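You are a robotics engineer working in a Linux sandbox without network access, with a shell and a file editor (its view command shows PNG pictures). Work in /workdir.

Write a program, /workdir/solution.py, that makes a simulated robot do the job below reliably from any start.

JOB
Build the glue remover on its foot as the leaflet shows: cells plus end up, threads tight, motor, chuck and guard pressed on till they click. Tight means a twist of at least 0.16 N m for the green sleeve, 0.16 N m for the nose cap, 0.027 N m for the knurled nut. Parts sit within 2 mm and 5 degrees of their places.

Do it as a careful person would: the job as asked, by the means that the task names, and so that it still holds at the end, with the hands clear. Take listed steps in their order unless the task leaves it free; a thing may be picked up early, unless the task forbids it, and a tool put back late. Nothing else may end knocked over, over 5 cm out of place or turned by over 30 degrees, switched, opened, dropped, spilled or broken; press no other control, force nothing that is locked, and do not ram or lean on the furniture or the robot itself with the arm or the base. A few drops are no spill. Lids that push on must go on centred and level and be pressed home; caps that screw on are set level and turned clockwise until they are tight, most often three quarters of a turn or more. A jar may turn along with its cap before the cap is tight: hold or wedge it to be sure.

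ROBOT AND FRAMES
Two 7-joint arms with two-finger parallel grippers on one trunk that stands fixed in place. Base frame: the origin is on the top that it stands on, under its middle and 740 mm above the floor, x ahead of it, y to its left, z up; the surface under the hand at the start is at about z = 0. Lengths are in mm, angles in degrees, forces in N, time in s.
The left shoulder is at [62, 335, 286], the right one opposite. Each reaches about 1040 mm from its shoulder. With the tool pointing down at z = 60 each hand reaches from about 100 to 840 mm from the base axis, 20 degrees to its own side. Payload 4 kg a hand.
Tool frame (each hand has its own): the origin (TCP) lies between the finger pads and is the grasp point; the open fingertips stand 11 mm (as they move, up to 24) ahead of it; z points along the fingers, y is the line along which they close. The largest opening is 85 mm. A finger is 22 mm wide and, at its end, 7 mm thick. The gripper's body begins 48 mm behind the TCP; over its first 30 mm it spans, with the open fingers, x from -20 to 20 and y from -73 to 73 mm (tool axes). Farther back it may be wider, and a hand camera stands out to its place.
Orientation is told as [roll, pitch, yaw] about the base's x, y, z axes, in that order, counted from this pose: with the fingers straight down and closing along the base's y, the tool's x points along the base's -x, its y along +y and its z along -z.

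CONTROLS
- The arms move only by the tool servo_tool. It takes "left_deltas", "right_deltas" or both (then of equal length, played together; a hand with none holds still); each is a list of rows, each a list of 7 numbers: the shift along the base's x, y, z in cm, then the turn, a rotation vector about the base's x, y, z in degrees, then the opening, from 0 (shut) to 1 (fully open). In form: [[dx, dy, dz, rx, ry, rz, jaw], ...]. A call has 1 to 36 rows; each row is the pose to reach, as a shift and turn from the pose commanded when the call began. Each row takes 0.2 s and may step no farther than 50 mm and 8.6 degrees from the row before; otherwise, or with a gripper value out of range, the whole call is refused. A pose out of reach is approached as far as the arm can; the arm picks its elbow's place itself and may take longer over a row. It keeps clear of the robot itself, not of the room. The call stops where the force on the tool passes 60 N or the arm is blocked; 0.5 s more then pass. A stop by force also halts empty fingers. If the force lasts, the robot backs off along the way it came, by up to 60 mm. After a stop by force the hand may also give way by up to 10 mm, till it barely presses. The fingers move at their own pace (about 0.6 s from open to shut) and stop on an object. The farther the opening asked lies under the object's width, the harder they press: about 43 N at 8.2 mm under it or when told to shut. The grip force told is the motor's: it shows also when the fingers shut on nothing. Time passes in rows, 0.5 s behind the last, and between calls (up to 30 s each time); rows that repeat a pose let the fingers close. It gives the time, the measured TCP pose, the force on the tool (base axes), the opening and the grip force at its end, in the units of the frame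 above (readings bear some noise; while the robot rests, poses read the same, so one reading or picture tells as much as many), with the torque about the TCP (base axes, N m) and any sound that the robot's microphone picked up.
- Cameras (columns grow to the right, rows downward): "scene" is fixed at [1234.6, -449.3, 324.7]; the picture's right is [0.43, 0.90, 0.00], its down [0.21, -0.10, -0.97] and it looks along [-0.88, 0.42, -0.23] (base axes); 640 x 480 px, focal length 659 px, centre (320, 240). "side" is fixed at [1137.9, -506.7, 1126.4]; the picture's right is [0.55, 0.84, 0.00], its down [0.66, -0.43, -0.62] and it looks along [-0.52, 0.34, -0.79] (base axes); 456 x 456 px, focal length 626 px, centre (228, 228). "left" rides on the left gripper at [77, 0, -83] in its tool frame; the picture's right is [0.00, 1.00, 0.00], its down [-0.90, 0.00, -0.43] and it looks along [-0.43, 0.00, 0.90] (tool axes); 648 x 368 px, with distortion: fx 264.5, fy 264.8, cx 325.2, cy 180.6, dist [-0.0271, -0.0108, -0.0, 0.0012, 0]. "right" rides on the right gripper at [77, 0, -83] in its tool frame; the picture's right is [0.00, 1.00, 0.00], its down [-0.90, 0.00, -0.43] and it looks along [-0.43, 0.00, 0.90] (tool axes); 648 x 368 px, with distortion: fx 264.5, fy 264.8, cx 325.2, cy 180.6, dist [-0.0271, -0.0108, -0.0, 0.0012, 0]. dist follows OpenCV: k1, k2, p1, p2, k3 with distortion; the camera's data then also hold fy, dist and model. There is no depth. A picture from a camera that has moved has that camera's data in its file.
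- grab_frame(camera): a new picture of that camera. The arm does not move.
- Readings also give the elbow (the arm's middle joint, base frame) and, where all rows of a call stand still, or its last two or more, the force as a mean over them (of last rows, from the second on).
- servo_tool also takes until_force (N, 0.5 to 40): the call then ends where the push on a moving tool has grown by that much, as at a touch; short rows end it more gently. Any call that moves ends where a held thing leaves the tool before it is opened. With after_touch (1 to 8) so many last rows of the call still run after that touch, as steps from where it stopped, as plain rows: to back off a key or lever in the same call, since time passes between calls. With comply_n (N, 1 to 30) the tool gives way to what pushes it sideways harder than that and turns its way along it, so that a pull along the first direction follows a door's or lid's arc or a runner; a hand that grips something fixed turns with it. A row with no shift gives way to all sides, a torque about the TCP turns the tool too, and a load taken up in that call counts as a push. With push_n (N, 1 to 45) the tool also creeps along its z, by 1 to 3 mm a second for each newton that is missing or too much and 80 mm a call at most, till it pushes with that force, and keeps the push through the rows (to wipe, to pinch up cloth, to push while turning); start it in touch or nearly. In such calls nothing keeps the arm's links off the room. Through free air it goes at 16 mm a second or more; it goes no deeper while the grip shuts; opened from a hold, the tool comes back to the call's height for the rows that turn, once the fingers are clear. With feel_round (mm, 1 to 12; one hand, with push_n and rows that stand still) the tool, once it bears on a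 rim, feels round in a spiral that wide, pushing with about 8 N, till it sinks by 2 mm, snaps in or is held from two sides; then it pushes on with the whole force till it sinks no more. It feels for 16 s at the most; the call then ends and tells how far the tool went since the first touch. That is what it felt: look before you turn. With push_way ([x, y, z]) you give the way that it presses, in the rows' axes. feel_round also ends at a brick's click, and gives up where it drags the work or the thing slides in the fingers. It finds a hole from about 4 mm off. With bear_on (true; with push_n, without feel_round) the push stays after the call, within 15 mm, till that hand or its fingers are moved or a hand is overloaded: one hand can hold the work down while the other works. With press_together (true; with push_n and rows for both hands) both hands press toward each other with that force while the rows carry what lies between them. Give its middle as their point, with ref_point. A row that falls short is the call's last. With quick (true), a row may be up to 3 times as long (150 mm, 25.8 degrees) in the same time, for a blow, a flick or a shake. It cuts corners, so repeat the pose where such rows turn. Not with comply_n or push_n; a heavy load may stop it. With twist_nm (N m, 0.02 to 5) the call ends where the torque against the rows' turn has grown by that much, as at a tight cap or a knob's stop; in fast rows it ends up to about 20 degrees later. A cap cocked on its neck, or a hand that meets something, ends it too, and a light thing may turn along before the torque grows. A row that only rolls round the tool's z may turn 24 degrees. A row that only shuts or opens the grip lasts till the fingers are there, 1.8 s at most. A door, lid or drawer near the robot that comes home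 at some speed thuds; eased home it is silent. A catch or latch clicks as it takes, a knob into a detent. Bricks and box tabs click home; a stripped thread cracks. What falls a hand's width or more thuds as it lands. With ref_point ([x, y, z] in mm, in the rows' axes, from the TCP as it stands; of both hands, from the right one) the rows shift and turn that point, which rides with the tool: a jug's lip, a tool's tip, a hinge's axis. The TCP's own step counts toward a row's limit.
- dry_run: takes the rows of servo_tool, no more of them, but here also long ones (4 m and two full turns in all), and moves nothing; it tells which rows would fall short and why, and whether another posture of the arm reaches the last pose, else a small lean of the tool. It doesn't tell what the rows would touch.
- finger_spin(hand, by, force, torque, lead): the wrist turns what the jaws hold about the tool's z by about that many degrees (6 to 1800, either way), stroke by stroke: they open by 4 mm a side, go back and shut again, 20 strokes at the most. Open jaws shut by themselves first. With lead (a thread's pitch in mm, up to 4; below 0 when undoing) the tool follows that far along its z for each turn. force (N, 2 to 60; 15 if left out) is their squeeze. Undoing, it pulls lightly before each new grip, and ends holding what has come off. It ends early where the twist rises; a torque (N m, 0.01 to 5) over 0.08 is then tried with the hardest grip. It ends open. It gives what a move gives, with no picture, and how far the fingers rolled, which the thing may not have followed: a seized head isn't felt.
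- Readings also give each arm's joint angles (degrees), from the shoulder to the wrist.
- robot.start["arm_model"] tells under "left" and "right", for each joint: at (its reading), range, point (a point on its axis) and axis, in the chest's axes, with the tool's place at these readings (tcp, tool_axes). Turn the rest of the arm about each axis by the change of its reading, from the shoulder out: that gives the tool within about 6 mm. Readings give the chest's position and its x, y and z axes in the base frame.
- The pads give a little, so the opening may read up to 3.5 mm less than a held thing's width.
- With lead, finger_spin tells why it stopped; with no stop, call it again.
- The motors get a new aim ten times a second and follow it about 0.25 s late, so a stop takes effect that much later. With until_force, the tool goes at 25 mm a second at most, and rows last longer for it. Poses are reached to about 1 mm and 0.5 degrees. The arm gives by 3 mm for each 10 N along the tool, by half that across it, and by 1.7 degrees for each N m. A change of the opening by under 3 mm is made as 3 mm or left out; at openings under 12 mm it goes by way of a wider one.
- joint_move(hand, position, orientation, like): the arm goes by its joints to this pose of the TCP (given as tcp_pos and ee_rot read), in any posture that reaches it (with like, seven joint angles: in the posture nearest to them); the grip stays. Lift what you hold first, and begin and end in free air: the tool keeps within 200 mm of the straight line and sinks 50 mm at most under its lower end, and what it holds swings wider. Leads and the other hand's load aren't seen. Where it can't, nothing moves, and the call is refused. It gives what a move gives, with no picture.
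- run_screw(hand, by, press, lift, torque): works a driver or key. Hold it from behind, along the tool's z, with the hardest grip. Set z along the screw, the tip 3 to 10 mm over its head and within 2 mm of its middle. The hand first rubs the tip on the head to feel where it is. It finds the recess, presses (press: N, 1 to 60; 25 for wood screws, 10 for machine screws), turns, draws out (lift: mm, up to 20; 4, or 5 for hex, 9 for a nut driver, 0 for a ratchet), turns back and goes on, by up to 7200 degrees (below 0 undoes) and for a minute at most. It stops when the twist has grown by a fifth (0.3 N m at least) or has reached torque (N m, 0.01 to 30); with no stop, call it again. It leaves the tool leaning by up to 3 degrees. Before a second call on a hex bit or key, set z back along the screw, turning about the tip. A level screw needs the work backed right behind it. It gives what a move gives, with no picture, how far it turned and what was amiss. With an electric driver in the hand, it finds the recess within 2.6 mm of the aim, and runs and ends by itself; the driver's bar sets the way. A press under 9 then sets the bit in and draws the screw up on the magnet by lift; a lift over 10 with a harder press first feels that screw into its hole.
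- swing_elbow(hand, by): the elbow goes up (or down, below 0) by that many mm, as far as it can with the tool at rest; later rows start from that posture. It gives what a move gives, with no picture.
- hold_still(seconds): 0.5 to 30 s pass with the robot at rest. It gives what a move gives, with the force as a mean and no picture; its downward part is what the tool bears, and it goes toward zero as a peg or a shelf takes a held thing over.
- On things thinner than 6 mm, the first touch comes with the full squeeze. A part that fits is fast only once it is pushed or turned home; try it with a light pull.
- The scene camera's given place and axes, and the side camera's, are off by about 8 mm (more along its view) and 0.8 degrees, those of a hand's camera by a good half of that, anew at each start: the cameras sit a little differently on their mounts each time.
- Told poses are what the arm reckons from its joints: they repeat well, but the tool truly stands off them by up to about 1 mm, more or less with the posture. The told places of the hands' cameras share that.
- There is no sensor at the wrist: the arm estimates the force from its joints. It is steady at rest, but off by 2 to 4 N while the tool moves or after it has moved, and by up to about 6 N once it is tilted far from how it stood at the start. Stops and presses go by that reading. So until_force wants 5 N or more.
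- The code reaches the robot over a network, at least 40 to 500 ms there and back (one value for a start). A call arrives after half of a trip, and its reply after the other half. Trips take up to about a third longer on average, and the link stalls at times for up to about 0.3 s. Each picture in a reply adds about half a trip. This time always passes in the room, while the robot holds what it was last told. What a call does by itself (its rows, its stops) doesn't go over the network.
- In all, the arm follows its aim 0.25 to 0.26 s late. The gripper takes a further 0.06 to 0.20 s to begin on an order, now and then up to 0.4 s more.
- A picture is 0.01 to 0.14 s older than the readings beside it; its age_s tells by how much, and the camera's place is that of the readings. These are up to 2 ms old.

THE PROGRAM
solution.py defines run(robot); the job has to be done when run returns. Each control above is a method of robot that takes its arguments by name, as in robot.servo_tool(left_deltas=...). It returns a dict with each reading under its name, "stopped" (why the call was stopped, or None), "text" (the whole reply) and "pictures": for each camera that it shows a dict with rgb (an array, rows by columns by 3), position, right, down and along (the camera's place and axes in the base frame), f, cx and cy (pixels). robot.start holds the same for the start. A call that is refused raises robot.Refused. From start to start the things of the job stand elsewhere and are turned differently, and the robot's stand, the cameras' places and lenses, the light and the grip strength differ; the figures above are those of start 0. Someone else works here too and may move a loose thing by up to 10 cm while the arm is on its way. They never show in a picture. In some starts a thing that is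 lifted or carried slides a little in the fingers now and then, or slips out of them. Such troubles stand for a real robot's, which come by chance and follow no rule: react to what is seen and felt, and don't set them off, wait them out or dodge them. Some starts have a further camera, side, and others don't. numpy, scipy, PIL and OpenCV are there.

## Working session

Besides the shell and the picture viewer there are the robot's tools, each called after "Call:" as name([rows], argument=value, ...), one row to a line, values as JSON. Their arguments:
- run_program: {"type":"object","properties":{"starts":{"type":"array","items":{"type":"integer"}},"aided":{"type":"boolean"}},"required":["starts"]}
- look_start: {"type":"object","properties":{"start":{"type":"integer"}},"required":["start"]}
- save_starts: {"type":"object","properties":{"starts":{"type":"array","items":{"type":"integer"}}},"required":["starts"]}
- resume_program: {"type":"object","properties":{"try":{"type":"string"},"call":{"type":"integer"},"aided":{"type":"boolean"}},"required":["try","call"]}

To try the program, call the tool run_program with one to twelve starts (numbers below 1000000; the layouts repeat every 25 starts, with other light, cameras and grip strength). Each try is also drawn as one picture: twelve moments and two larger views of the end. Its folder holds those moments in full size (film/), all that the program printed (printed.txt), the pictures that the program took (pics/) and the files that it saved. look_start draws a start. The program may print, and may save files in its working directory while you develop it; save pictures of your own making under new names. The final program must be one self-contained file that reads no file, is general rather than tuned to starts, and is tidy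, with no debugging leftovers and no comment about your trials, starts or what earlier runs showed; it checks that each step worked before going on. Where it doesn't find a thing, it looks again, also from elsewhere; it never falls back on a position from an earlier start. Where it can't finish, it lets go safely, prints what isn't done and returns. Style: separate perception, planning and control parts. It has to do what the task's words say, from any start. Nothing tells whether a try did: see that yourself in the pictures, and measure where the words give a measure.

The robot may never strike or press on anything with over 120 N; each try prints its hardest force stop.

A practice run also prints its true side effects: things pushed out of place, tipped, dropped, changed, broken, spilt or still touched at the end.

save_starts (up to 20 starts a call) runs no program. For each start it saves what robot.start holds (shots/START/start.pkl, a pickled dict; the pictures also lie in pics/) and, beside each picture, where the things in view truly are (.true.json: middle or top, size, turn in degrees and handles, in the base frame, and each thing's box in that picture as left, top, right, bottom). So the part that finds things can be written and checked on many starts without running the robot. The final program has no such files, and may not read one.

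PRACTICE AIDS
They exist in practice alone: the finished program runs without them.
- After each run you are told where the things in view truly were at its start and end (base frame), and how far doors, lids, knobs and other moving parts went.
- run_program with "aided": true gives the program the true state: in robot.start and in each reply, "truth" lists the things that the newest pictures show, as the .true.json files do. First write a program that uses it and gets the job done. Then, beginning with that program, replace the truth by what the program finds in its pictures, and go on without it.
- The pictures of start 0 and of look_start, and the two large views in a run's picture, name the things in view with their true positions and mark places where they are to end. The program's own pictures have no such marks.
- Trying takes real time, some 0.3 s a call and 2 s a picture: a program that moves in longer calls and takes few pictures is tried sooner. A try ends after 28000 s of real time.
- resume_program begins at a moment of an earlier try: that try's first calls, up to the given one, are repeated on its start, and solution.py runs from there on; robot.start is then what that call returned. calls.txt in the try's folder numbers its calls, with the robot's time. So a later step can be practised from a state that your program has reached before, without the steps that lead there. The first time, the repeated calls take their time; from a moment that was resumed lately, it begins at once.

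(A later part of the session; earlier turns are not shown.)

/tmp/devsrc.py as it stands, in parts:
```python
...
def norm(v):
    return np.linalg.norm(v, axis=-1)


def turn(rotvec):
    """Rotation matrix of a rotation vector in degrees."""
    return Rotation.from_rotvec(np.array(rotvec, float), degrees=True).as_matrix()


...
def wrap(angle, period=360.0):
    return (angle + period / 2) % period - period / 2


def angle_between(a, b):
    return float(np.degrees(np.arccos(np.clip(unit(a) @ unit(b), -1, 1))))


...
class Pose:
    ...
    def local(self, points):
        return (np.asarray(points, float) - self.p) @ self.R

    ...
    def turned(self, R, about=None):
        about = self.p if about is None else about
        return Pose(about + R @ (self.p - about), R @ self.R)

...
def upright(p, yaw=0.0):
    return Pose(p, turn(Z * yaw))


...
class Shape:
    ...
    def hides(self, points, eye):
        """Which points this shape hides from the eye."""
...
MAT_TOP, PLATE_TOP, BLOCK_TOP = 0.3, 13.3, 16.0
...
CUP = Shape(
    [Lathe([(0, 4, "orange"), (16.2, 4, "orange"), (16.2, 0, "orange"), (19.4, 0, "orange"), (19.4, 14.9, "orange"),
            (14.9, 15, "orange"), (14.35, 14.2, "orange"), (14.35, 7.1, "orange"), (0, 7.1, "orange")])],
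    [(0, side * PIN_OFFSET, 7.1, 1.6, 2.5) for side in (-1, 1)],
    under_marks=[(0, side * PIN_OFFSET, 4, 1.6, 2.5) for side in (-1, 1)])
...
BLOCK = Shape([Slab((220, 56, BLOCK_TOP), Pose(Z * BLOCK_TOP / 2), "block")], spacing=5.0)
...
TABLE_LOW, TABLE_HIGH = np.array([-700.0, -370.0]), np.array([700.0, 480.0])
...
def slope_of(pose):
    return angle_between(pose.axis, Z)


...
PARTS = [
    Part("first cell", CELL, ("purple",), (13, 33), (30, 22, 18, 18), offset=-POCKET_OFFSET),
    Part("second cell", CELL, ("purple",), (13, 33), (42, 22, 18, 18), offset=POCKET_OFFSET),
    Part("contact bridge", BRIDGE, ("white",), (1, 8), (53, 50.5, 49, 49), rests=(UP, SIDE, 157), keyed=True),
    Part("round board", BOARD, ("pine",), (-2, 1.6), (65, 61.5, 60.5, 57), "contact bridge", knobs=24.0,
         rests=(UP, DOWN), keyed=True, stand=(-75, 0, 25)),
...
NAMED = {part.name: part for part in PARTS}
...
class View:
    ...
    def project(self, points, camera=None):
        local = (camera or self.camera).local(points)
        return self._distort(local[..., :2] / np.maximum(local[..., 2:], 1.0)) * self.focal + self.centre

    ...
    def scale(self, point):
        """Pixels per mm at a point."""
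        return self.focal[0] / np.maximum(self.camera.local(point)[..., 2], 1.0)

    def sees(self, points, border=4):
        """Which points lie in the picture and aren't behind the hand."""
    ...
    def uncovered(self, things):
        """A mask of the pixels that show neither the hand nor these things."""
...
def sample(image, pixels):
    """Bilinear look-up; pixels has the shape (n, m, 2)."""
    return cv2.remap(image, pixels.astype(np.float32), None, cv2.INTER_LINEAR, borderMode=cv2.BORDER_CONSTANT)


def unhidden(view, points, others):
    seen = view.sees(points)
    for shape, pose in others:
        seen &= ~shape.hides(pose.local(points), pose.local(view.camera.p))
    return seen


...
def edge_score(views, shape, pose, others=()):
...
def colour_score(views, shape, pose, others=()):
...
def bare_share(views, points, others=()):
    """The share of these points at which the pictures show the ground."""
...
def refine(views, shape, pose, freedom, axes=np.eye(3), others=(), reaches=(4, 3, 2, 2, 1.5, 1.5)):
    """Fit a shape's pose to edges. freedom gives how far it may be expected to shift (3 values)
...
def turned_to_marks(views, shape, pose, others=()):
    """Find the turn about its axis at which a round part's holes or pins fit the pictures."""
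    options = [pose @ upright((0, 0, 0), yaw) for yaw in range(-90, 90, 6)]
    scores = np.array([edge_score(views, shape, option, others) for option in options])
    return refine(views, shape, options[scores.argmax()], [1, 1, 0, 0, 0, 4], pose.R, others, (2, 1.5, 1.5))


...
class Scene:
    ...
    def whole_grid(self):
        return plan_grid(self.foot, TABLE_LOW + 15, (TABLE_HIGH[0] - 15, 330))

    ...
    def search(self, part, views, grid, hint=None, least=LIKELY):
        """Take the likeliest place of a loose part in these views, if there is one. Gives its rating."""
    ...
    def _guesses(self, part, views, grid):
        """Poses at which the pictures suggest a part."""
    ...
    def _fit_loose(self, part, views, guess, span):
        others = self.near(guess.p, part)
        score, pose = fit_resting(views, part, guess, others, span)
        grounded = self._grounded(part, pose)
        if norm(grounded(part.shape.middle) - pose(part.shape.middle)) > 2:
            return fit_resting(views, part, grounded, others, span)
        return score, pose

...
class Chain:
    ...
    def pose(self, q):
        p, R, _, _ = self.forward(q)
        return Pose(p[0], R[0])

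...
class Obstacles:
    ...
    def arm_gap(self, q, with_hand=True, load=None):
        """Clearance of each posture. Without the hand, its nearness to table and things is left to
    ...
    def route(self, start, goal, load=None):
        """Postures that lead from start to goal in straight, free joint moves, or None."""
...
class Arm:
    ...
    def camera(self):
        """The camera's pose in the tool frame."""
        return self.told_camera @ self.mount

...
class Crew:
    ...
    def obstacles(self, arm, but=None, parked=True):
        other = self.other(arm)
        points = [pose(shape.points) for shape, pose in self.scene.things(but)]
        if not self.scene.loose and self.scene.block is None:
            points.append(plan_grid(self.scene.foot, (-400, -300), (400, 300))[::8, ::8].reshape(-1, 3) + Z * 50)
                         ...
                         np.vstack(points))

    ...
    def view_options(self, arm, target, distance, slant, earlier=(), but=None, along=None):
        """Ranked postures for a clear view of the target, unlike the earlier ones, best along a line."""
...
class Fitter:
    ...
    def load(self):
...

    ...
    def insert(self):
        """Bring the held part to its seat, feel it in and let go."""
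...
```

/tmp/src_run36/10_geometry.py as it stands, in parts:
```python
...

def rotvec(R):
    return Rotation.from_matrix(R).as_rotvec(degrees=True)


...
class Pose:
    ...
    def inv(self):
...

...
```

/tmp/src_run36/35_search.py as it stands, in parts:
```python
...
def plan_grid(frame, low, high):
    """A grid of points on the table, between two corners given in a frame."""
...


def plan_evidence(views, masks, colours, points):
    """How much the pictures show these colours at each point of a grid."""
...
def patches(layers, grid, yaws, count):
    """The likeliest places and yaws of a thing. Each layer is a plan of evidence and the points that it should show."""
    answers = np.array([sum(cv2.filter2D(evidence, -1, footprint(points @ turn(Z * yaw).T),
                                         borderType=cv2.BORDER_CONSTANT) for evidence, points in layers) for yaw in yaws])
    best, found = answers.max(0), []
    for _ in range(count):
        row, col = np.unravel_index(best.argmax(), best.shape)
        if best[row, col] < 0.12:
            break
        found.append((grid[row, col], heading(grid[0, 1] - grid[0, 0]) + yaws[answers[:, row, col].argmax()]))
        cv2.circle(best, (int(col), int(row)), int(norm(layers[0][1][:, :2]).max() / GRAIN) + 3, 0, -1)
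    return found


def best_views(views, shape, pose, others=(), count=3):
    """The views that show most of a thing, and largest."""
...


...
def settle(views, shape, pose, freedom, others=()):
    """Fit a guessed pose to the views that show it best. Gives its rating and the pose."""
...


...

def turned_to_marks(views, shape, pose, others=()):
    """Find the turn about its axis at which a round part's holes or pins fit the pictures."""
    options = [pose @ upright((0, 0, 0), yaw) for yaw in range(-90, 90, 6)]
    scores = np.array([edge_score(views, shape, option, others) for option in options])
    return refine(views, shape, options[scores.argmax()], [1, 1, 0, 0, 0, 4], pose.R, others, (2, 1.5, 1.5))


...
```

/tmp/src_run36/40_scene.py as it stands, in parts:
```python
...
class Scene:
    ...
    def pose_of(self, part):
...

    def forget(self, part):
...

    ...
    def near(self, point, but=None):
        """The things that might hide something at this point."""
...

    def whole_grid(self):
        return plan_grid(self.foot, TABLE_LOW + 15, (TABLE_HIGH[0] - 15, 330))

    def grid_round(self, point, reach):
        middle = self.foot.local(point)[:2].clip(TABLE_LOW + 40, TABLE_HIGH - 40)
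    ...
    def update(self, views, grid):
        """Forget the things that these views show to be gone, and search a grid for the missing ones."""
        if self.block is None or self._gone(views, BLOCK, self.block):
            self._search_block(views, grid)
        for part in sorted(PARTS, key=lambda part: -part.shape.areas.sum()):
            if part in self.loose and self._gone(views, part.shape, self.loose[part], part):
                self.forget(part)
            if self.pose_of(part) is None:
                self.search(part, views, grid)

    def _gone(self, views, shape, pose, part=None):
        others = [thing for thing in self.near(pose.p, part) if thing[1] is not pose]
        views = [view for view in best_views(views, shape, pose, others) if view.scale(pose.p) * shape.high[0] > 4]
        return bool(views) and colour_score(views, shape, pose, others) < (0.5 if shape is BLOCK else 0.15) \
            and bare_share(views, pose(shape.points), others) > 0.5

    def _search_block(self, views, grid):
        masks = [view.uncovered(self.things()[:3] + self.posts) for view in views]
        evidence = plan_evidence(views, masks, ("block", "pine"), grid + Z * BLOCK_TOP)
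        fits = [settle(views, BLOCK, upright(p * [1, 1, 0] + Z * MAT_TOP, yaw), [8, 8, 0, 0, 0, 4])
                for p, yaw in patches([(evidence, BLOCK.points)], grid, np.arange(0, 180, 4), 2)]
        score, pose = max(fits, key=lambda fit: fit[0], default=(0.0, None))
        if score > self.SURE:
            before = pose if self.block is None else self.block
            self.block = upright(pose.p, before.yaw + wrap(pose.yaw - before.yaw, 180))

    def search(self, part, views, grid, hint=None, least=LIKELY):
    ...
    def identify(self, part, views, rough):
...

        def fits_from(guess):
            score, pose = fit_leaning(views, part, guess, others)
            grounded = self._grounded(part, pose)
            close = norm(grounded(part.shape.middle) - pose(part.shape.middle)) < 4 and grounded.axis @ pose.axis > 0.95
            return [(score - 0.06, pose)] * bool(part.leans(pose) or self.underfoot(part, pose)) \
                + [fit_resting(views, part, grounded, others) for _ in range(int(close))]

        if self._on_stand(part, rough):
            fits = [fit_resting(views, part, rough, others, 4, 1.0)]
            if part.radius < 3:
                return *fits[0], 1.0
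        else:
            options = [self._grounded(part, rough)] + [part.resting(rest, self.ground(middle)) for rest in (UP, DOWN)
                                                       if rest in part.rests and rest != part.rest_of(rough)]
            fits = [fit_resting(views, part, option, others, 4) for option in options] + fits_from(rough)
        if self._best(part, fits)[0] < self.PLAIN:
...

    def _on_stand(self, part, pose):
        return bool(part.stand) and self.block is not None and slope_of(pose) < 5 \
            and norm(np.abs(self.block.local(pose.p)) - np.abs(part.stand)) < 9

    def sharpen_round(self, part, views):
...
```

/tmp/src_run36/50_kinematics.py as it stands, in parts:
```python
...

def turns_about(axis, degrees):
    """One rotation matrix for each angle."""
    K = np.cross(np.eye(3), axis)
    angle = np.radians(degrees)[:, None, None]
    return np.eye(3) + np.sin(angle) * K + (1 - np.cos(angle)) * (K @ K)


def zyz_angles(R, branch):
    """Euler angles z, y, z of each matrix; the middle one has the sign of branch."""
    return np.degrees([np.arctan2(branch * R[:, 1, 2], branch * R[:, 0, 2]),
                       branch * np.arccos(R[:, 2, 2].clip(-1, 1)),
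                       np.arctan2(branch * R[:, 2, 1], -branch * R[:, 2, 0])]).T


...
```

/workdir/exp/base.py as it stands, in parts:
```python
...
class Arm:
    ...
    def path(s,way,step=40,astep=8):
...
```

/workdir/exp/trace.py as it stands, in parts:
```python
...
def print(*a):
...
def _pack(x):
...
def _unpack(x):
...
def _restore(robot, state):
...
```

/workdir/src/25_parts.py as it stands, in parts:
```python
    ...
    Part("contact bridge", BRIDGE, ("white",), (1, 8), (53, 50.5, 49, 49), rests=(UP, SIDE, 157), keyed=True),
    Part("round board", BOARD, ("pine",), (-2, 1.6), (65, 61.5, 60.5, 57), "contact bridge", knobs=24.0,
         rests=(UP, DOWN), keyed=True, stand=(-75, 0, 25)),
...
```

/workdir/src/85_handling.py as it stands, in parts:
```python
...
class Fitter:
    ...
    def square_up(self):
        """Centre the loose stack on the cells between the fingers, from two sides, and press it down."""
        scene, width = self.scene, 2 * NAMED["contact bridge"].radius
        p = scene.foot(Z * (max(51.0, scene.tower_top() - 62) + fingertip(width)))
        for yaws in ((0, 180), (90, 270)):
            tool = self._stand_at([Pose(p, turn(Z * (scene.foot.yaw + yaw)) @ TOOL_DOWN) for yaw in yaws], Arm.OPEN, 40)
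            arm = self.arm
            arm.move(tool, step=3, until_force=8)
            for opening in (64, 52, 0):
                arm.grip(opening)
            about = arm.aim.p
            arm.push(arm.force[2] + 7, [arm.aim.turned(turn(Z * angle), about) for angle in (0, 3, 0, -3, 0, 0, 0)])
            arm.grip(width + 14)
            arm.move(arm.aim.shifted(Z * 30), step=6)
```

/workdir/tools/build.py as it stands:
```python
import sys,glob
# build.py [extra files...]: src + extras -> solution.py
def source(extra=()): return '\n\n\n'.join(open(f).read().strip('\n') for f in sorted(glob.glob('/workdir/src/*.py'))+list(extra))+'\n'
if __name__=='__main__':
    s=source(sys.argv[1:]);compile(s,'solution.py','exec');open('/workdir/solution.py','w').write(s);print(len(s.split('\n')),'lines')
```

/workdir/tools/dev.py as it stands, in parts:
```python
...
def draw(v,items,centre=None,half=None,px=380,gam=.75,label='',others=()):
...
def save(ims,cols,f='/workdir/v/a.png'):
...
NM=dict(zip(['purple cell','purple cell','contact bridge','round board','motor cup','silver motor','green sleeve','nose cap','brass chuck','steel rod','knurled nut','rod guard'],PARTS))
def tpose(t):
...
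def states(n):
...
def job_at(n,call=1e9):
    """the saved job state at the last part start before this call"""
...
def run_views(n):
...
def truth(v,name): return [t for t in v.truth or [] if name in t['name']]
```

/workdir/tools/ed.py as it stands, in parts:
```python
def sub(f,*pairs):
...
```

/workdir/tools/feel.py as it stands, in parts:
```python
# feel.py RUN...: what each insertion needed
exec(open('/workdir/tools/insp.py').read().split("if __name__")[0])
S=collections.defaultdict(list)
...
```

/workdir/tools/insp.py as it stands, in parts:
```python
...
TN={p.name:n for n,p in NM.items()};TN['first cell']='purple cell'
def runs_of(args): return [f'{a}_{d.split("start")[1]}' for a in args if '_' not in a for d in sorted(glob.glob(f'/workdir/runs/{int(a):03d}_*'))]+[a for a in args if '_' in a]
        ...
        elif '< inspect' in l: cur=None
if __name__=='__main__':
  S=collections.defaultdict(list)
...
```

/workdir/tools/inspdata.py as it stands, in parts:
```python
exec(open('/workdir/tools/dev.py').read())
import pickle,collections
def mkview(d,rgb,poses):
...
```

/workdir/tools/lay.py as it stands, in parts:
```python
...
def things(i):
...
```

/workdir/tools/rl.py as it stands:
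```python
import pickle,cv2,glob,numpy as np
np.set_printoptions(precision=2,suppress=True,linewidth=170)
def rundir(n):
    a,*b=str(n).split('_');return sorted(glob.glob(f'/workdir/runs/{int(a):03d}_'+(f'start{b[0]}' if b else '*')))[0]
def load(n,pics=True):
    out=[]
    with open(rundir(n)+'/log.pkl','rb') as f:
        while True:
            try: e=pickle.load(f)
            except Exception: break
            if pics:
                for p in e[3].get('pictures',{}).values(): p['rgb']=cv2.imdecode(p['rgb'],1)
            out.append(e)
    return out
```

```bash
cd /workdir && tools/t.sh 37_17 175 194 all | grep -e look -e identify -e search -e fit_ | cut -c1-200; python3 - <<'E'
exec(open('/workdir/tools/dev.py').read())
V=run_views('37_17');P=upright((36.9,175.1,.3),-106.2);P2=upright((36.9,175.1,.3),-90)
ks=[k for k in V if 175<k<195]
save([draw(V[k],[],centre=P(Z*7),half=30,px=330,label=str(k)) for k in ks]+[draw(V[k],[(CUP,P)],centre=P(Z*7),half=30,px=330,label=str(k)) for k in ks],len(ks))
for k in ks: print(k,[round(edge_score([V[k]],CUP,upright(P.p,y)),3) for y in range(-130,-60,4)])
E
```

```text
 176 433 = look(right) -> 
 182 453 = look(right) -> 
 182 453 = search(motor cup,[2],(37.6,175.3,0.3)/up/y-5.0,0.33) -> 0.64 (36.9,175.0,0.3)/up/y-90.2 
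 182 453 = identify(motor cup,[2],(36.9,175.0,0.3)/up/y-90.2) -> (0.64,(36.9,175.1,0.3)/up/y-106.2,0.16) 
 190 478 = look(right) -> 
 193 484 = look(right) -> 
 193 484 = fit_gripped(motor cup,(36.8,174.7,0.3)/up/y-106.2,[0]) -> (-1.3,0.2,24.4)/ax[0.003,0.001,-1.0]/y60.9 
176 [np.float64(0.706), np.float64(0.694), np.float64(0.691), np.float64(0.691), np.float64(0.685), np.float64(0.705), np.float64(0.706), np.float64(0.69), np.float64(0.681), np.float64(0.686), np.float64(0.692), np.float64(0.692), np.float64(0.675), np.float64(0.676), np.float64(0.681), np.float64(0.689), np.float64(0.661), np.float64(0.664)]
182 [np.float64(0.693), np.float64(0.689), np.float64(0.684), np.float64(0.682), np.float64(0.685), np.float64(0.691), np.float64(0.697), np.float64(0.685), np.float64(0.671), np.float64(0.691), np.float64(0.706), np.float64(0.681), np.float64(0.665), np.float64(0.672), np.float64(0.678), np.float64(0.665), np.float64(0.66), np.float64(0.653)]
190 [np.float64(0.659), np.float64(0.644), np.float64(0.642), np.float64(0.65), np.float64(0.651), np.float64(0.64), np.float64(0.665), np.float64(0.652), np.float64(0.638), np.float64(0.662), np.float64(0.677), np.float64(0.641), np.float64(0.633), np.float64(0.626), np.float64(0.628), np.float64(0.625), np.float64(0.62), np.float64(0.601)]
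193 [np.float64(0.613), np.float64(0.618), np.float64(0.594), np.float64(0.624), np.float64(0.615), np.float64(0.608), np.float64(0.604), np.float64(0.609), np.float64(0.612), np.float64(0.662), np.float64(0.629), np.float64(0.599), np.float64(0.591), np.float64(0.589), np.float64(0.574), np.float64(0.597), np.float64(0.565), np.float64(0.56)]
```

View /workdir/v/a.png

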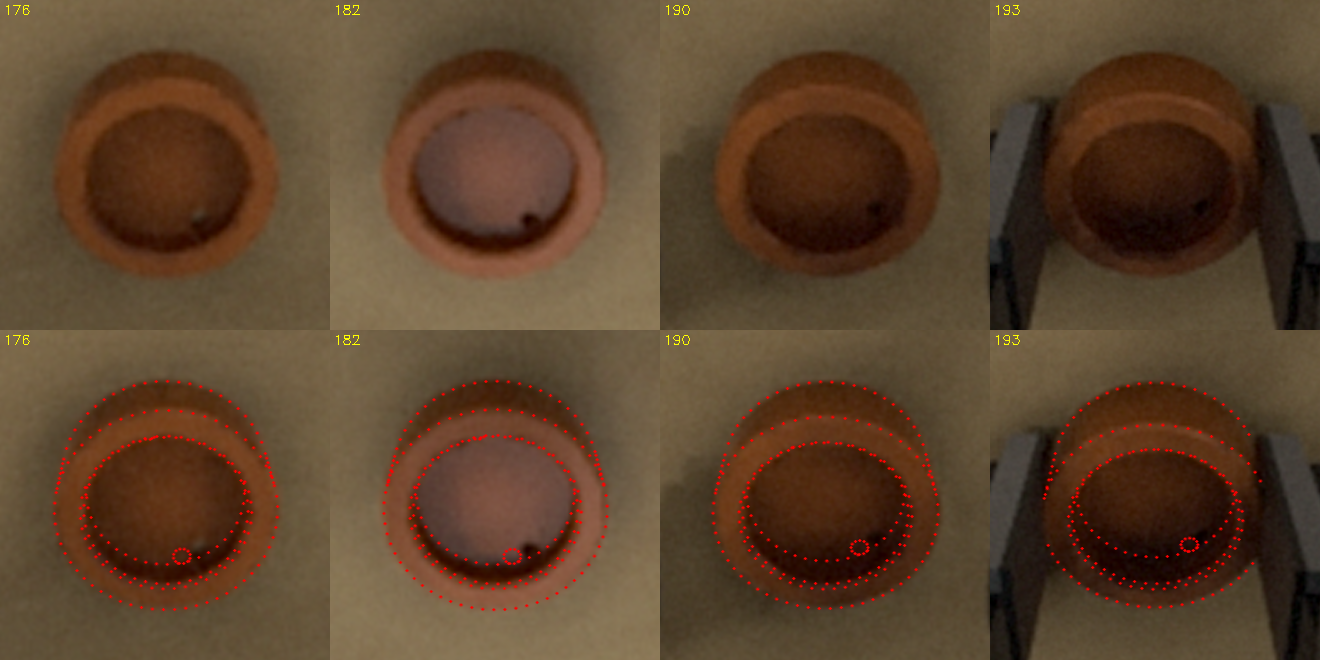

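```bash
cd /workdir && cat > /tmp/c1.py <<'E'
exec(open('/workdir/tools/insp.py').read().split("if __name__")[0])
import pickle
D=[]
for n in runs_of(['32','36','37']):
  try: V=run_views(n)
  except Exception as e: print(n,repr(e)[:80]);continue
  for nm in('motor cup','round board','contact bridge'):
    part=NM[nm]
    for k,v in V.items():
        t=truth(v,nm)
        if not t or t[0]['centre'][2]>30 or t[0]['tilt']>3: continue
        s,P=tpose(t[0])
        if nm=='round board': P=upright([*P.p[:2],25.3],P.yaw)
        if v.scale(P.p)>1.35 and v.sees(P(s.points[::20])).mean()>.9:
            D.append((n,nm,t[0],({k:getattr(v,k) for k in('focal','centre','lens','size','width','mat','call')},v.rgb.astype(np.uint8),_pack([v.told,v.camera,v.tool])),_pack(P)))
pickle.dump(D,open('/tmp/keyed.pkl','wb'));print(len(D))
E
cat > /tmp/c2.py <<'E'
exec(open('/workdir/tools/inspdata.py').read())
def contrast(views,shape,pose,yaws,others=()):
    out=np.zeros(len(yaws))
    for view in views:
        level=cv2.GaussianBlur(np.log(view.rgb+10),(0,0),0.7)
        z=next(m[2] for m in shape.marks if (pose.local(view.camera.p)[2]-m[2])*m[5]>0)
        for side in(0,180):
            ang=np.radians(yaws[:,None]+90+side+np.array([-17,-13,-3,0,3,13,17]))
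            loc=np.dstack([13*np.cos(ang),13*np.sin(ang),0*ang+z])
            c=sample(level,view.project(pose(loc)))
            seen=(unhidden(view,pose(loc[:,3]),others)&~shape.hides(loc[:,3],pose.local(view.camera.p)))
            mid=c[:,2:5].mean(1);a,b=mid-c[:,:2].mean(1),mid-c[:,5:].mean(1)
            out+=seen*np.sqrt(np.maximum((a*b).sum(1),0))
    return out
R=collections.defaultdict(list)
for n,nm,t,vs,P in pickle.load(open('/tmp/keyed.pkl','rb')):
    if nm!='motor cup': continue
    v=mkview(*vs);P=_unpack(P);part=NM[nm]
    Q=refine([v],part.plain,upright(P.p,37),[3,3,0,0,0,0])
    if edge_score([v],part.plain,Q)<.4: continue
    e=turned_to_marks([v],part.shape,Q)
    yaws=np.arange(0,180,1.);c=contrast([v],part.shape,Q,yaws);k=c.argmax();y=Q.yaw+yaws[k]
    f=refine([v],part.shape,upright(Q.p,y),[1,1,0,0,0,2],reaches=(1.5,1.5))
    rival=c[np.abs(wrap(yaws-yaws[k],180))>12].max()
    slant=angle_between(v.camera.p-P.p,Z)
    R[int(slant//12)*12].append((wrap(e.yaw-P.yaw,180),wrap(y-P.yaw,180),wrap(f.yaw-P.yaw,180),c[k],rival))
    if abs(wrap(y-P.yaw,180))>4: print(n,v.call,round(slant),np.round(R[int(slant//12)*12][-1],2))
for s,v in sorted(R.items()):
    a=np.array(v);print(s,len(a),'bad',(np.abs(a[:,:3])>4).sum(0),'rms of good',[round(float(np.sqrt((x[np.abs(x)<4]**2).mean())),2) for x in a[:,:3].T],'c',np.percentile(a[:,3],[5,50]),'rival',np.percentile(a[:,4],[50,95]))
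E
export OMP_NUM_THREADS=1; time python3 /tmp/c1.py; time python3 /tmp/c2.py | tail -30
```

```text
659
32_11 57 54 [ -4.98 -23.   -23.4    0.43   0.13]
32_11 60 60 [ -4.96 -33.   -33.12   0.3    0.28]
37_14 224 29 [-29.93  77.    75.95   0.3    0.28]
37_17 176 25 [-16.42  71.    70.51   0.3    0.23]
37_19 31 58 [ -5.   -25.   -25.     0.77   0.26]
0 19 bad [0 0 0] rms of good [0.43, 0.76, 0.42] c [2.61 3.74] rival [0.47 0.6 ]
12 24 bad [3 0 0] rms of good [0.72, 1.08, 0.68] c [0.76 1.99] rival [0.38 0.79]
24 71 bad [31  2  2] rms of good [1.17, 1.29, 1.06] c [0.5  1.63] rival [0.29 0.55]
36 53 bad [18  0  0] rms of good [1.39, 1.78, 1.37] c [0.98 1.56] rival [0.37 0.65]
48 23 bad [21  3  3] rms of good [1.26, 1.28, 1.12] c [0.45 1.35] rival [0.38 0.56]
60 1 bad [1 0 0] rms of good [nan, 0.0, 0.32] c [1.12 1.12] rival [0.22 0.22]
real	0m20.126s
user	0m17.322s
sys	0m2.693s
/tmp/c2.py:29: RuntimeWarning: Mean of empty slice.
  a=np.array(v);print(s,len(a),'bad',(np.abs(a[:,:3])>4).sum(0),'rms of good',[round(float(np.sqrt((x[np.abs(x)<4]**2).mean())),2) for x in a[:,:3].T],'c',np.percentile(a[:,3],[5,50]),'rival',np.percentile(a[:,4],[50,95]))
numpy/_core/_methods.py:144: RuntimeWarning: invalid value encountered in scalar divide
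  ret = ret.dtype.type(ret / rcount)

real	0m21.375s
user	0m20.294s
sys	0m1.051s
```

```bash
cd /workdir && cat > /tmp/c3.py <<'E'
src=open('/tmp/c2.py').read().split("R=collections")[0];exec(src)
R=collections.defaultdict(list)
for n,nm,t,vs,P in pickle.load(open('/tmp/keyed.pkl','rb')):
    if nm=='motor cup': continue
    v=mkview(*vs);P=_unpack(P);part=NM[nm]
    Q=refine([v],part.plain,upright(P.p,37),[3,3,0,0,0,0])
    if edge_score([v],part.plain,Q)<.4: continue
    e=turned_to_marks([v],part.shape,Q);y=P.yaw
    if nm=='round board':
        yaws=np.arange(0,180,1.);c=contrast([v],part.shape,Q,yaws);k=c.argmax();y=Q.yaw+yaws[k]
    slant=angle_between(v.camera.p-P.p,Z)
    R[nm,int(slant//12)*12].append((wrap(e.yaw-P.yaw,180),wrap(y-P.yaw,180)))
for s,v in sorted(R.items()):
    a=np.array(v);print(s,len(a),'bad',(np.abs(a)>4).sum(0),'rms of good',[round(float(np.sqrt((x[np.abs(x)<4]**2).mean())),2) for x in a.T])
E
export OMP_NUM_THREADS=1; python3 /tmp/c3.py 2>&1| tail -30
```

```text
('contact bridge', 0) 9 bad [0 0] rms of good [0.61, 0.0]
('contact bridge', 12) 23 bad [0 0] rms of good [0.5, 0.0]
('contact bridge', 24) 87 bad [0 0] rms of good [0.47, 0.0]
('contact bridge', 36) 50 bad [0 0] rms of good [0.38, 0.0]
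('contact bridge', 48) 25 bad [0 0] rms of good [0.35, 0.0]
('contact bridge', 60) 1 bad [0 0] rms of good [0.1, 0.0]
('round board', 12) 13 bad [0 1] rms of good [0.45, 0.5]
('round board', 24) 107 bad [0 4] rms of good [0.45, 0.68]
('round board', 36) 102 bad [0 1] rms of good [0.48, 0.81]
('round board', 48) 42 bad [1 5] rms of good [0.45, 0.75]
('round board', 60) 6 bad [0 2] rms of good [0.63, 0.71]
```

```bash
cd /workdir && cat > /tmp/r1.py <<'E'
exec(open('/workdir/tools/dev.py').read())
job=job_at('37_22');c=job.crew;S=job.scene;part=NAMED['rod guard'];b=S.loose[part]
for arm in c.arms.values():
    O=c.obstacles(arm,parked=False)
    opts=c.view_options(arm,b(part.shape.middle),165,42,[],part,b.axis)
    print(arm.side,arm.q,'gap',O.arm_gap(arm.q),O.arm_gap(arm.q,with_hand=False),len(opts),arm is c.main)
    for cost,q in opts[:6]:
        t=time.time();r=O.route(arm.q,q) if arm is c.arm else 0;print(round(cost,2),q.round(),O.arm_gap(q),arm.chain.pose(q),r and len(r),round(time.time()-t,1))
arm=c.arm;O=c.obstacles(arm,parked=False)
print(O.route(arm.q,np.r_[c.parking[arm][:6],120]))
E
python3 /tmp/r1.py
```

```text
left [  2.2  31.5 -37.5 103.3  48.3  24.7 139.9] gap [6.43] [213.12] 0 True
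right [  1.2 -11.9   0.6  65.9   0.5 108.2 117.2] gap [40.81] [40.81] 0 False
[array([  0., -12.,   0.,  66.,   0., 108., 120.])]
```

```bash
cd /workdir && cat >> /tmp/r1.py <<'E'
print(b,b.axis,S.leaflet,S.leaflet.yaw,S.foot)
for s in states('37_22'):
    j=_restore(None,s[2]);q=j.scene.loose.get(part);print(s[0],q,end='; ')
E
python3 /tmp/r1.py | tail -2; grep -n "rod guard" runs/037_start22/trace.txt | head -12 | cut -c1-200
```

```text
(1297.1, 129.8, 11.0) [-0.03 -1.   -0.  ] (571.0, -307.6, 0.3) -174.7665528350531 (600.1, 35.6, 0.3)
25 (1297.1, 129.8, 11.0); 54 (1297.1, 129.8, 11.0); 108 (1297.1, 129.8, 11.0); 144 (1297.1, 129.8, 11.0); 177 (1297.1, 129.8, 11.0); 209 (1297.1, 129.8, 11.0); 271 (1297.1, 129.8, 11.0); 348 (1297.1, 129.8, 11.0); 394 (1297.1, 129.8, 11.0); 475 (1297.1, 129.8, 11.0); 510 (1297.1, 129.8, 11.0); 566 (1297.1, 129.8, 11.0); 566 (1297.1, 129.8, 11.0); 566 (1297.1, 129.8, 11.0); 566 (1297.1, 129.8, 11.0); 566 (1297.1, 129.8, 11.0); 566 (1297.1, 129.8, 11.0); 566 (1297.1, 129.8, 11.0); 566 (1297.1, 129.8, 11.0); 566 (1297.1, 129.8, 11.0); 566 (1297.1, 129.8, 11.0); 36:  25     74   = search(rod guard, [6], arr(343, 685, 3)) -> 0.25 (1297.1, 129.8, 11.0)/ax[-0.026, -1.0, -0.0]/y87.7 [2.4s]
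49:              rod guard (1297.1, 129.8, 11.0)/ax[-0.026, -1.0, -0.0]/y87.7
966: 566   1528 ===== rod guard
968: 566   1528   > place(rod guard)
969: 566   1528     > find(rod guard)
970: 566   1528       > examine(rod guard)
973: 566   1528 ===== rod guard
976: 566   1528   > place(rod guard)
977: 566   1528     > find(rod guard)
978: 566   1528       > examine(rod guard)
981: 566   1528 ===== rod guard
984: 566   1528   > place(rod guard)
```

```bash
cd /workdir && cat > /tmp/s1.py <<'E'
exec(open('/workdir/tools/insp.py').read().split("if __name__")[0])
S=collections.defaultdict(list)
for n in runs_of(['32','36','37']):
    L=load(n,False);T=L[0][3].get('truth') or []
    for e in L[1:30]:
        for t in e[3].get('truth') or []:
            if not any(u['name']==t['name'] and norm(np.subtract(u['centre'],t['centre']))<3 for u in T): T.append(t)
    for l in open(rundir(n)+'/trace.txt'):
        if '< survey' in l: break
        if m:=re.search(r'= search\(([a-z ]+), \[\d+\].*-> ([\d.]+) (\(.*?\)|None)',l):
            p=eval(m[3]);d=min([norm((np.array(t['centre'])-p)[:2]) for t in T if t['name']==TN[m[1]]],default=-1) if p else 999
            S[m[1]].append((float(m[2]),d<NAMED[m[1]].height/2+8,n))
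for p in PARTS:
    v=S[p.name];print('%-15s'%p.name,'true',np.round(np.percentile([s for s,ok,_ in v if ok],[0,10,25,50]),2),'false',[(s,n) for s,ok,n in v if not ok])
E
python3 /tmp/s1.py | sed 's/np.False_//'
```

```text
first cell      true [0.56 0.59 0.61 0.64] false []
second cell     true [0.4  0.5  0.56 0.6 ] false []
contact bridge  true [0.53 0.56 0.58 0.61] false []
round board     true [0.77 0.85 0.95 0.98] false []
motor cup       true [0.39 0.56 0.58 0.62] false []
motor           true [0.41 0.44 0.48 0.51] false []
green sleeve    true [0.49 0.57 0.58 0.61] false []
nose cap        true [0.49 0.56 0.58 0.62] false []
brass chuck     true [0.27 0.32 0.38 0.42] false []
steel rod       true [0.48 0.53 0.55 0.58] false [(0.4, '37_22')]
knurled nut     true [0.3  0.32 0.34 0.4 ] false []
rod guard       true [0.5  0.63 0.65 0.69] false [(0.25, '37_22')]
```

```bash
cd /workdir && sed -n 20,52p runs/037_start22/trace.txt | grep -v joint_move | cut -c1-150; python3 tools/pics.py 37_22 3 0.7 $(awk '/> survey/{s=1} /< survey/{s=0} s&&/= look/{print $1}' runs/037_start22/trace.txt)
```

```text
  13     52   = fit_foot_freely((600.1, 35.7, 0.3)/ax[0.0, 0.0, 1.0]/y-179.8, [0]) -> (0.73, (599.7, 35.3, -1.7)/ax[0.001, 0.02, 1.0]/y-179.6)  
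  13     52 < calibrate -> None mount (2.4, -1.3, 3.3) [-0.29, 0.15, 0.14] foot (600.1, 35.6, 0.3)/ax[0.0, 0.0, 1.0]/y-179.9 [7.2s]
  13     52 > survey()
  15     55   = look(left) ->   
  17     60   = look(left) ->   
  19     65   = look(left) ->   
  21     67   = look(left) ->   
  23     70   = look(left) ->   
  25     74   = look(left) ->   
  25     74   = search(green sleeve, [6], arr(343, 685, 3)) -> 0.59 (629.3, 116.5, 23.4)/ax[0.051, 0.999, -0.0]/y-92.1 [1.6s]
  25     74   = search(rod guard, [6], arr(343, 685, 3)) -> 0.25 (1297.1, 129.8, 11.0)/ax[-0.026, -1.0, -0.0]/y87.7 [2.4s]
  25     74   = search(nose cap, [6], arr(343, 685, 3)) -> 0.65 (343.2, 206.3, 0.3)/ax[-0.0, -0.0, 1.0]/y-179.9 
  25     74   = search(motor cup, [6], arr(343, 685, 3)) -> 0.64 (800.7, -68.2, 0.3)/ax[0.0, -0.0, 1.0]/y109.3 [1.8s]
  25     74   = search(motor, [6], arr(343, 685, 3)) -> 0.56 (395.1, -94.1, 14.2)/ax[0.497, 0.868, -0.0]/y-119.8 [2.8s]
  25     74   = search(contact bridge, [6], arr(343, 685, 3)) -> 0.58 (728.4, 184.5, 0.3)/ax[0.0, 0.0, 1.0]/y133.1 [2.3s]
  25     74   = search(round board, [6], arr(343, 685, 3)) -> 1.00 (492.2, 77.8, 25.3)/ax[-0.003, -0.001, 1.0]/y-157.8 
  25     74   = search(first cell, [6], arr(343, 685, 3)) -> 0.64 (687.3, 78.4, 0.3)/ax[-0.0, -0.0, 1.0]/y-179.9 [2.3s]
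  25     74   = search(second cell, [6], arr(343, 685, 3)) -> 0.60 (940.8, -154.2, 0.3)/ax[0.0, 0.0, 1.0]/y-179.9 [2.2s]
  25     74   = search(brass chuck, [6], arr(343, 685, 3)) -> 0.50 (736.8, -66.2, 6.0)/ax[-0.981, -0.193, 0.0]/y-166.6 [1.8s]
  25     74   = search(knurled nut, [6], arr(343, 685, 3)) -> 0.43 (453.7, 149.3, 0.3)/ax[0.0, 0.0, 1.0]/y-179.9 [2.2s]
  25     74   = search(steel rod, [6], arr(343, 685, 3)) -> 0.40 (297.7, 139.2, 1.8)/ax[-1.0, -0.004, -0.0]/y-3.6 [1.8s]
  25     74 < survey -> None 
              green sleeve (629.3, 116.5, 23.4)/ax[0.051, 0.999, -0.0]/y-92.1
              rod guard (1297.1, 129.8, 11.0)/ax[-0.026, -1.0, -0.0]/y87.7
              nose cap (343.2, 206.3, 0.3)/ax[-0.0, -0.0, 1.0]/y-179.9
              motor cup (800.7, -68.2, 0.3)/ax[0.0, -0.0, 1.0]/y109.3
              motor (395.1, -94.1, 14.2)/ax[0.497, 0.868, -0.0]/y-119.8
```

View /workdir/v/a.png

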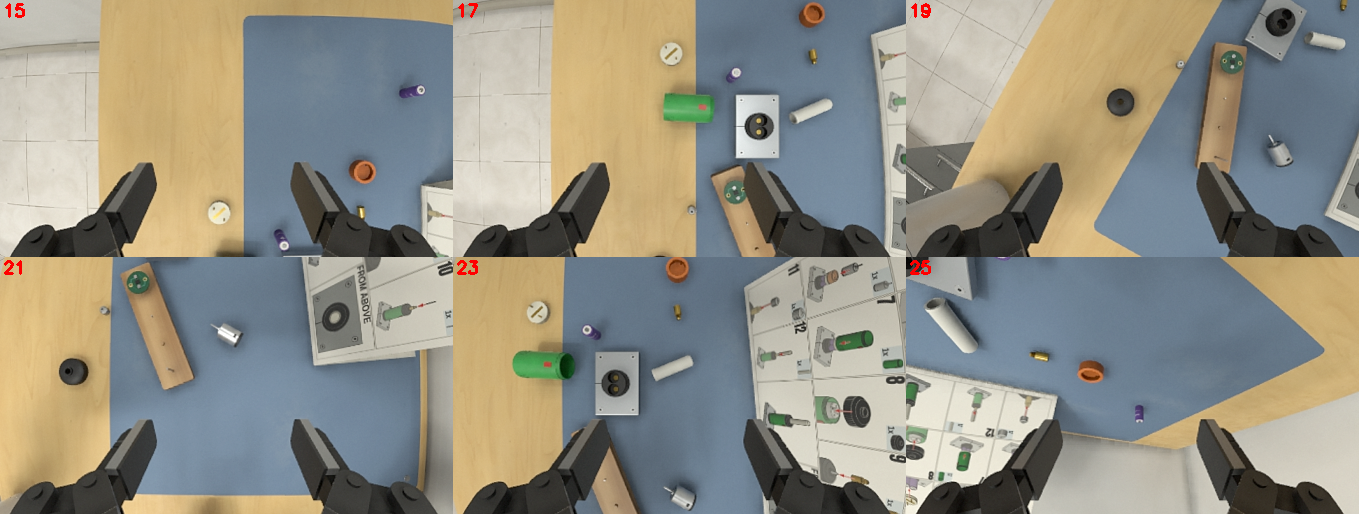

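```bash
cd /workdir && cat > /tmp/s2.py <<'E'
exec(open('/workdir/tools/dev.py').read())
job=job_at('37_22',26);S=job.scene;V=run_views('37_22');views=[V[k] for k in(15,17,19,21,23,25)]
part=NAMED['rod guard'];keep=dict(S.loose);S.loose={p:q for p,q in keep.items() if p.name=='green sleeve'}
for g in S._guesses(part,views,S.whole_grid()):
    s,q=S._fit_loose(part,views,g,12);print(g,S.foot.local(g.p).round(),round(slope_of(g)),round(s,2),q)
import json
from lay import things
F=json.load(open('tools/feet.json'));print(type(F),list(F.items())[:1] if isinstance(F,dict) else F[:1])
P=[]
for i in range(25):
    f=F[str(i)] if isinstance(F,dict) else F[i];fp=upright([*f[:2],0],f[2]);T=things(i);T=T if isinstance(T,list) else list(T.values())
    lf=[t for t in T if t['name']=='leaflet']
    if lf and fp.local(lf[0]['centre'])[1]<0: fp=fp.turned(turn(Z*180))
    P+=[fp.local(t['centre'])[:2] for t in T if t['name']!='leaflet']
P=np.array(P);print(P.min(0),P.max(0),np.percentile(P,[2,98],axis=0))
E
python3 /tmp/s2.py
```

```text
(1080.3, 385.8, 0.3) [-481. -349.   -0.] 0 0.0 (1073.5, 396.4, 0.3)
(1277.5, -131.7, 0.3) [-677.  169.   -0.] 0 0.02 (1295.9, -119.3, 0.3)
(403.4, -67.9, 0.3) [197. 103.  -0.] 0 0.06 (395.2, -72.0, 0.3)
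(1274.9, 131.3, 11.0) [-675.  -94.   11.] 90 0.25 (1297.1, 129.8, 11.0)
(1275.4, -76.7, 11.0) [-675.  114.   11.] 90 0.14 (1296.9, -66.0, 11.0)
(1275.1, 49.3, 11.0) [-675.  -12.   11.] 90 0.16 (1297.6, 59.5, 11.0)
(633.7, 41.1, 13.6) [-34.  -5.  13.] 0 0.09 (633.5, 32.5, 13.6)
(633.7, 34.7, 13.6) [-34.   1.  13.] 0 0.07 (633.7, 32.6, 13.6)
(591.3, 41.0, 13.6) [ 9. -5. 13.] 0 0.02 (576.3, 33.2, 13.6)
(581.1, 34.6, 13.6) [19.  1. 13.] 0 0.04 (567.5, 32.8, 13.6)
(567.9, 42.4, 13.6) [32. -7. 13.] 0 0.04 (567.2, 32.4, 13.6)
(566.5, 34.5, 13.6) [34.  1. 13.] 0 0.04 (567.5, 33.1, 13.6)
<class 'dict'> [('0', [391.9, -35.4, -0.1])]
[-396.99 -262.15] [370.12 246.9 ] [[-341.41 -219.98]
 [ 331.87  179.09]]
```

```bash
cd /workdir && python3 - <<'E'
import sys;sys.path.insert(0,'tools')
from ed import sub
sub('src/35_search.py','''                                         borderType=cv2.BORDER_CONSTANT) for evidence, points in layers) for yaw in yaws])''','''                                         borderType=cv2.BORDER_REPLICATE) for evidence, points in layers) for yaw in yaws])''',
'''def turned_to_marks(views, shape, pose, others=()):''','''def mark_contrast(views, shape, pose, others):
    """How much a round part's marks differ from what lies to both sides of them."""
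    contrast, turns = 0.0, turns_about(Z, np.array([-17, -13, -3, 0, 3, 13, 17]))
    for view, (x, y, z, _, _, facing) in itertools.product(views, shape.marks):
        eye, points = pose.local(view.camera.p), turns @ [x, y, z]
        if (eye[2] - z) * facing > 0 and not shape.hides(points[3:4], eye)[0] and unhidden(view, pose(points[3:4]), others)[0]:
            level = np.log(sample(view.rgb, view.project(pose(points))[None])[0] + 10)
            mark = level[2:5].mean(0)
            contrast += np.sqrt(max((mark - level[:2].mean(0)) @ (mark - level[5:].mean(0)), 0))
    return contrast / len(views)


def turned_to_marks(views, shape, pose, others=()):''',
'''    scores = np.array([edge_score(views, shape, option, others) for option in options])
''','''    scores = np.array([edge_score(views, shape, option, others) + 0.1 * mark_contrast(views, shape, option, others)
                       for option in options])
''','''[1, 1, 0, 0, 0, 4], pose.R, others, (2, 1.5, 1.5))''','''[1, 1, 0, 0, 0, 3], pose.R, others, (1.5, 1.5, 1.5))''')
# turns_about belongs to the geometry
s=open('src/50_kinematics.py').read();a=s.index('def turns_about');b=s.index('def zyz_angles');f=s[a:b];open('src/50_kinematics.py','w').write(s[:a]+s[b:])
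sub('src/10_geometry.py','def rotvec(R):',f+'def rotvec(R):')

sub('src/40_scene.py','''    def whole_grid(self):
        return plan_grid(self.foot, TABLE_LOW + 15, (TABLE_HIGH[0] - 15, 330))

''','',
'''        """Forget the things that these views show to be gone, and search a grid for the missing ones."""
        if self.block is None or self._gone(views, BLOCK, self.block):
            self._search_block(views, grid)
        for part in sorted(PARTS, key=lambda part: -part.shape.areas.sum()):
            if part in self.loose and self._gone(views, part.shape, self.loose[part], part):
                self.forget(part)
            if self.pose_of(part) is None:
                self.search(part, views, grid)

    def _gone(self, views, shape, pose, part=None):
        others = [thing for thing in self.near(pose.p, part) if thing[1] is not pose]
        views = [view for view in best_views(views, shape, pose, others) if view.scale(pose.p) * shape.high[0] > 4]
        return bool(views) and colour_score(views, shape, pose, others) < (0.5 if shape is BLOCK else 0.15) \\
            and bare_share(views, pose(shape.points), others) > 0.5

    def _search_block(self, views, grid):
        masks = [view.uncovered(self.things()[:3] + self.posts) for view in views]
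        evidence = plan_evidence(views, masks, ("block", "pine"), grid + Z * BLOCK_TOP)
        fits = [settle(views, BLOCK, upright(p * [1, 1, 0] + Z * MAT_TOP, yaw), [8, 8, 0, 0, 0, 4])
                for p, yaw in patches([(evidence, BLOCK.points)], grid, np.arange(0, 180, 4), 2)]
        score, pose = max(fits, key=lambda fit: fit[0], default=(0.0, None))
        if score > self.SURE:
            before = pose if self.block is None else self.block
            self.block = upright(pose.p, before.yaw + wrap(pose.yaw - before.yaw, 180))
''','''        """Forget the parts that these views show to be gone, and search a grid for the missing ones.
        Gives the ratings of the searches."""
        self.follow_block(views, grid)
        ratings = {}
        for part in sorted(PARTS, key=lambda part: -part.shape.areas.sum()):
            if part in self.loose and self._gone(views, part):
                self.forget(part)
            if self.pose_of(part) is None:
                ratings[part] = self.search(part, views, grid)
        return ratings

    def _gone(self, views, part):
        shape, pose = part.shape, self.loose[part]
        others = self.near(pose.p, part)
        views = [view for view in best_views(views, shape, pose, others) if view.scale(pose.p) * part.radius > 4]
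        return bool(views) and colour_score(views, shape, pose, others) < 0.15 \\
            and bare_share(views, pose(shape.points), others) > 0.5

    def follow_block(self, views, grid):
        """Search for the parts block if it is unknown, or if these views show that it has moved."""
        before, needed = self.block, self.SURE
        if before is not None:
            if not best_views(views, BLOCK, before):
                return
            score = settle(views, BLOCK, before, [1, 1, 0, 0, 0, 0.5])[0]
            if score > self.PLAIN:
                return
            grid, needed = self.grid_round(before.p, 230), max(needed, score + 0.1)
        masks = [view.uncovered(self.things()[:3] + self.posts) for view in views]
        evidence = plan_evidence(views, masks, ("block", "pine"), grid + Z * BLOCK_TOP)
        fits = [settle(views, BLOCK, upright(p * [1, 1, 0] + Z * MAT_TOP, yaw), [8, 8, 0, 0, 0, 4])
                for p, yaw in patches([(evidence, BLOCK.points)], grid, np.arange(0, 180, 4), 2)]
        score, pose = max(fits, key=lambda fit: fit[0], default=(0.0, None))
        if score > needed:
            self.block = pose if before is None else upright(pose.p, before.yaw + wrap(pose.yaw - before.yaw, 180))
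            for part in [part for part in self.loose if before is not None and self.on_stand(part, self.loose[part], before)]:
                self.loose[part] = self.block @ before.inv() @ self.loose[part]
''',
'''        if self._on_stand(part, rough):''','''        if self.on_stand(part, rough, self.block):''',
'''    def _on_stand(self, part, pose):
        return bool(part.stand) and self.block is not None and slope_of(pose) < 5 \\
            and norm(np.abs(self.block.local(pose.p)) - np.abs(part.stand)) < 9
''','''    @staticmethod
    def on_stand(part, pose, block):
        return bool(part.stand) and block is not None and slope_of(pose) < 5 \\
            and norm(np.abs(block.local(pose.p)) - np.abs(part.stand)) < 9
''')
E
cat > /tmp/b1.py <<'E'
exec(open('/workdir/tools/dev.py').read())
import copy
for n,rng in(('37_2',(140,260)),('37_22',(140,150)),('37_8',(140,165)),('37_17',(420,470))):
    V=run_views(n);ks=[k for k in V if rng[0]<k<rng[1]]
    for a,b in zip(ks,ks[1:]):
        S=job_at(n,min(a,150) if n=='37_2' else a).scene;views=[V[a],V[b]];t=truth(V[b],'block')
        if not t or not best_views(views,BLOCK,S.block): continue
        T=upright([*t[0]['centre'][:2],.3],t[0]['yaw']);s0=settle(views,BLOCK,S.block,[1,1,0,0,0,.5])[0];e0=norm(S.block.p-T.p);t0=time.time();S.follow_block(views,None)
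        print(n,a,b,'old %.2f err %.0f -> err %.0f yaw %.0f true score %.2f %.1fs'%(s0,e0,norm(S.block.p-T.p),wrap(S.block.yaw-T.yaw,180),settle(views,BLOCK,T,[2,2,0,0,0,1])[0],time.time()-t0))
E
python3 /tmp/b1.py
```

```text
37_2 142 145 old 0.61 err 3 -> err 3 yaw 1 true score 0.62 0.0s
37_2 145 147 old 0.76 err 3 -> err 3 yaw 1 true score 0.70 0.0s
37_2 147 149 old 0.76 err 3 -> err 3 yaw 1 true score 0.76 0.1s
37_2 149 152 old 0.72 err 3 -> err 3 yaw 1 true score 0.72 0.1s
37_2 152 155 old 0.70 err 3 -> err 3 yaw 1 true score 0.70 0.1s
37_2 155 159 old 0.68 err 3 -> err 3 yaw 1 true score 0.68 0.0s
37_2 159 167 old 0.40 err 26 -> err 26 yaw -11 true score 0.18 0.6s
37_2 167 170 old 0.06 err 26 -> err 15 yaw 0 true score 0.73 0.6s
37_2 170 172 old 0.07 err 26 -> err 2 yaw 0 true score 0.79 0.5s
37_2 172 174 old 0.05 err 26 -> err 2 yaw 0 true score 0.81 0.6s
37_2 174 179 old 0.01 err 26 -> err 2 yaw 1 true score 0.54 0.5s
37_2 179 183 old 0.00 err 26 -> err 21 yaw 1 true score 0.60 0.6s
37_2 183 186 old 0.07 err 26 -> err 17 yaw 1 true score 0.71 0.6s
37_2 186 189 old 0.04 err 26 -> err 2 yaw 1 true score 0.80 0.7s
37_2 189 192 old 0.04 err 26 -> err 2 yaw 1 true score 0.84 0.6s
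37_2 192 194 old 0.06 err 26 -> err 2 yaw 1 true score 0.84 0.6s
37_2 194 196 old 0.06 err 26 -> err 2 yaw 1 true score 0.84 0.6s
37_2 196 198 old 0.04 err 26 -> err 2 yaw 0 true score 0.83 0.6s
37_2 198 200 old 0.05 err 26 -> err 2 yaw 1 true score 0.82 0.6s
37_2 200 202 old 0.06 err 26 -> err 2 yaw 0 true score 0.77 0.6s
37_2 202 204 old 0.11 err 26 -> err 2 yaw 1 true score 0.79 0.6s
37_2 204 206 old 0.07 err 26 -> err 2 yaw 0 true score 0.78 0.7s
37_2 206 208 old 0.10 err 26 -> err 1 yaw 0 true score 0.79 0.6s
37_2 208 210 old 0.07 err 26 -> err 2 yaw 1 true score 0.78 0.6s
37_2 210 213 old 0.05 err 26 -> err 2 yaw 1 true score 0.81 0.6s
37_2 213 216 old 0.04 err 26 -> err 4 yaw 1 true score 0.70 0.6s
37_2 216 219 old 0.04 err 26 -> err 4 yaw 1 true score 0.69 0.6s
37_2 219 222 old 0.04 err 26 -> err 2 yaw 1 true score 0.78 0.6s
37_2 226 228 old 0.04 err 26 -> err 11 yaw 0 true score 0.59 0.7s
37_2 228 230 old 0.04 err 26 -> err 11 yaw 0 true score 0.59 0.7s
37_2 230 232 old 0.09 err 26 -> err 15 yaw 0 true score 0.82 0.6s
37_2 232 235 old 0.09 err 26 -> err 26 yaw -11 true score 0.82 0.6s
37_2 235 238 old 0.02 err 26 -> err 26 yaw -11 true score 0.64 0.6s
37_2 238 241 old 0.04 err 26 -> err 2 yaw 1 true score 0.85 0.6s
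37_2 241 244 old 0.04 err 26 -> err 2 yaw 0 true score 0.82 0.7s
37_2 244 248 old 0.04 err 26 -> err 5 yaw 3 true score 0.82 0.7s
37_2 248 250 old 0.06 err 26 -> err 3 yaw 1 true score 0.79 0.7s
37_2 250 253 old 0.05 err 26 -> err 2 yaw 1 true score 0.81 0.6s
37_2 253 255 old 0.01 err 26 -> err 68 yaw 1 true score 0.84 0.6s
37_2 257 259 old 0.16 err 26 -> err 26 yaw -11 true score 0.71 0.6s
37_22 142 144 old 0.72 err 1 -> err 1 yaw 1 true score 0.72 0.0s
37_22 144 146 old 0.75 err 1 -> err 1 yaw 1 true score 0.75 0.0s
37_22 146 148 old 0.74 err 1 -> err 1 yaw 1 true score 0.74 0.1s
37_17 428 431 old 0.70 err 1 -> err 1 yaw 0 true score 0.70 0.1s
37_17 431 433 old 0.63 err 1 -> err 1 yaw 0 true score 0.63 0.1s
37_17 433 436 old 0.61 err 1 -> err 1 yaw 0 true score 0.61 0.1s
37_17 436 442 old 0.78 err 1 -> err 1 yaw 0 true score 0.78 0.1s
37_17 442 445 old 0.71 err 1 -> err 1 yaw 0 true score 0.71 0.1s
37_17 445 451 old 0.80 err 1 -> err 1 yaw 0 true score 0.80 0.1s
37_17 451 462 old 0.82 err 1 -> err 1 yaw 0 true score 0.82 0.0s
37_17 462 464 old 0.74 err 1 -> err 1 yaw 0 true score 0.73 0.0s
37_17 464 468 old 0.74 err 2 -> err 2 yaw 0 true score 0.73 0.0s
```

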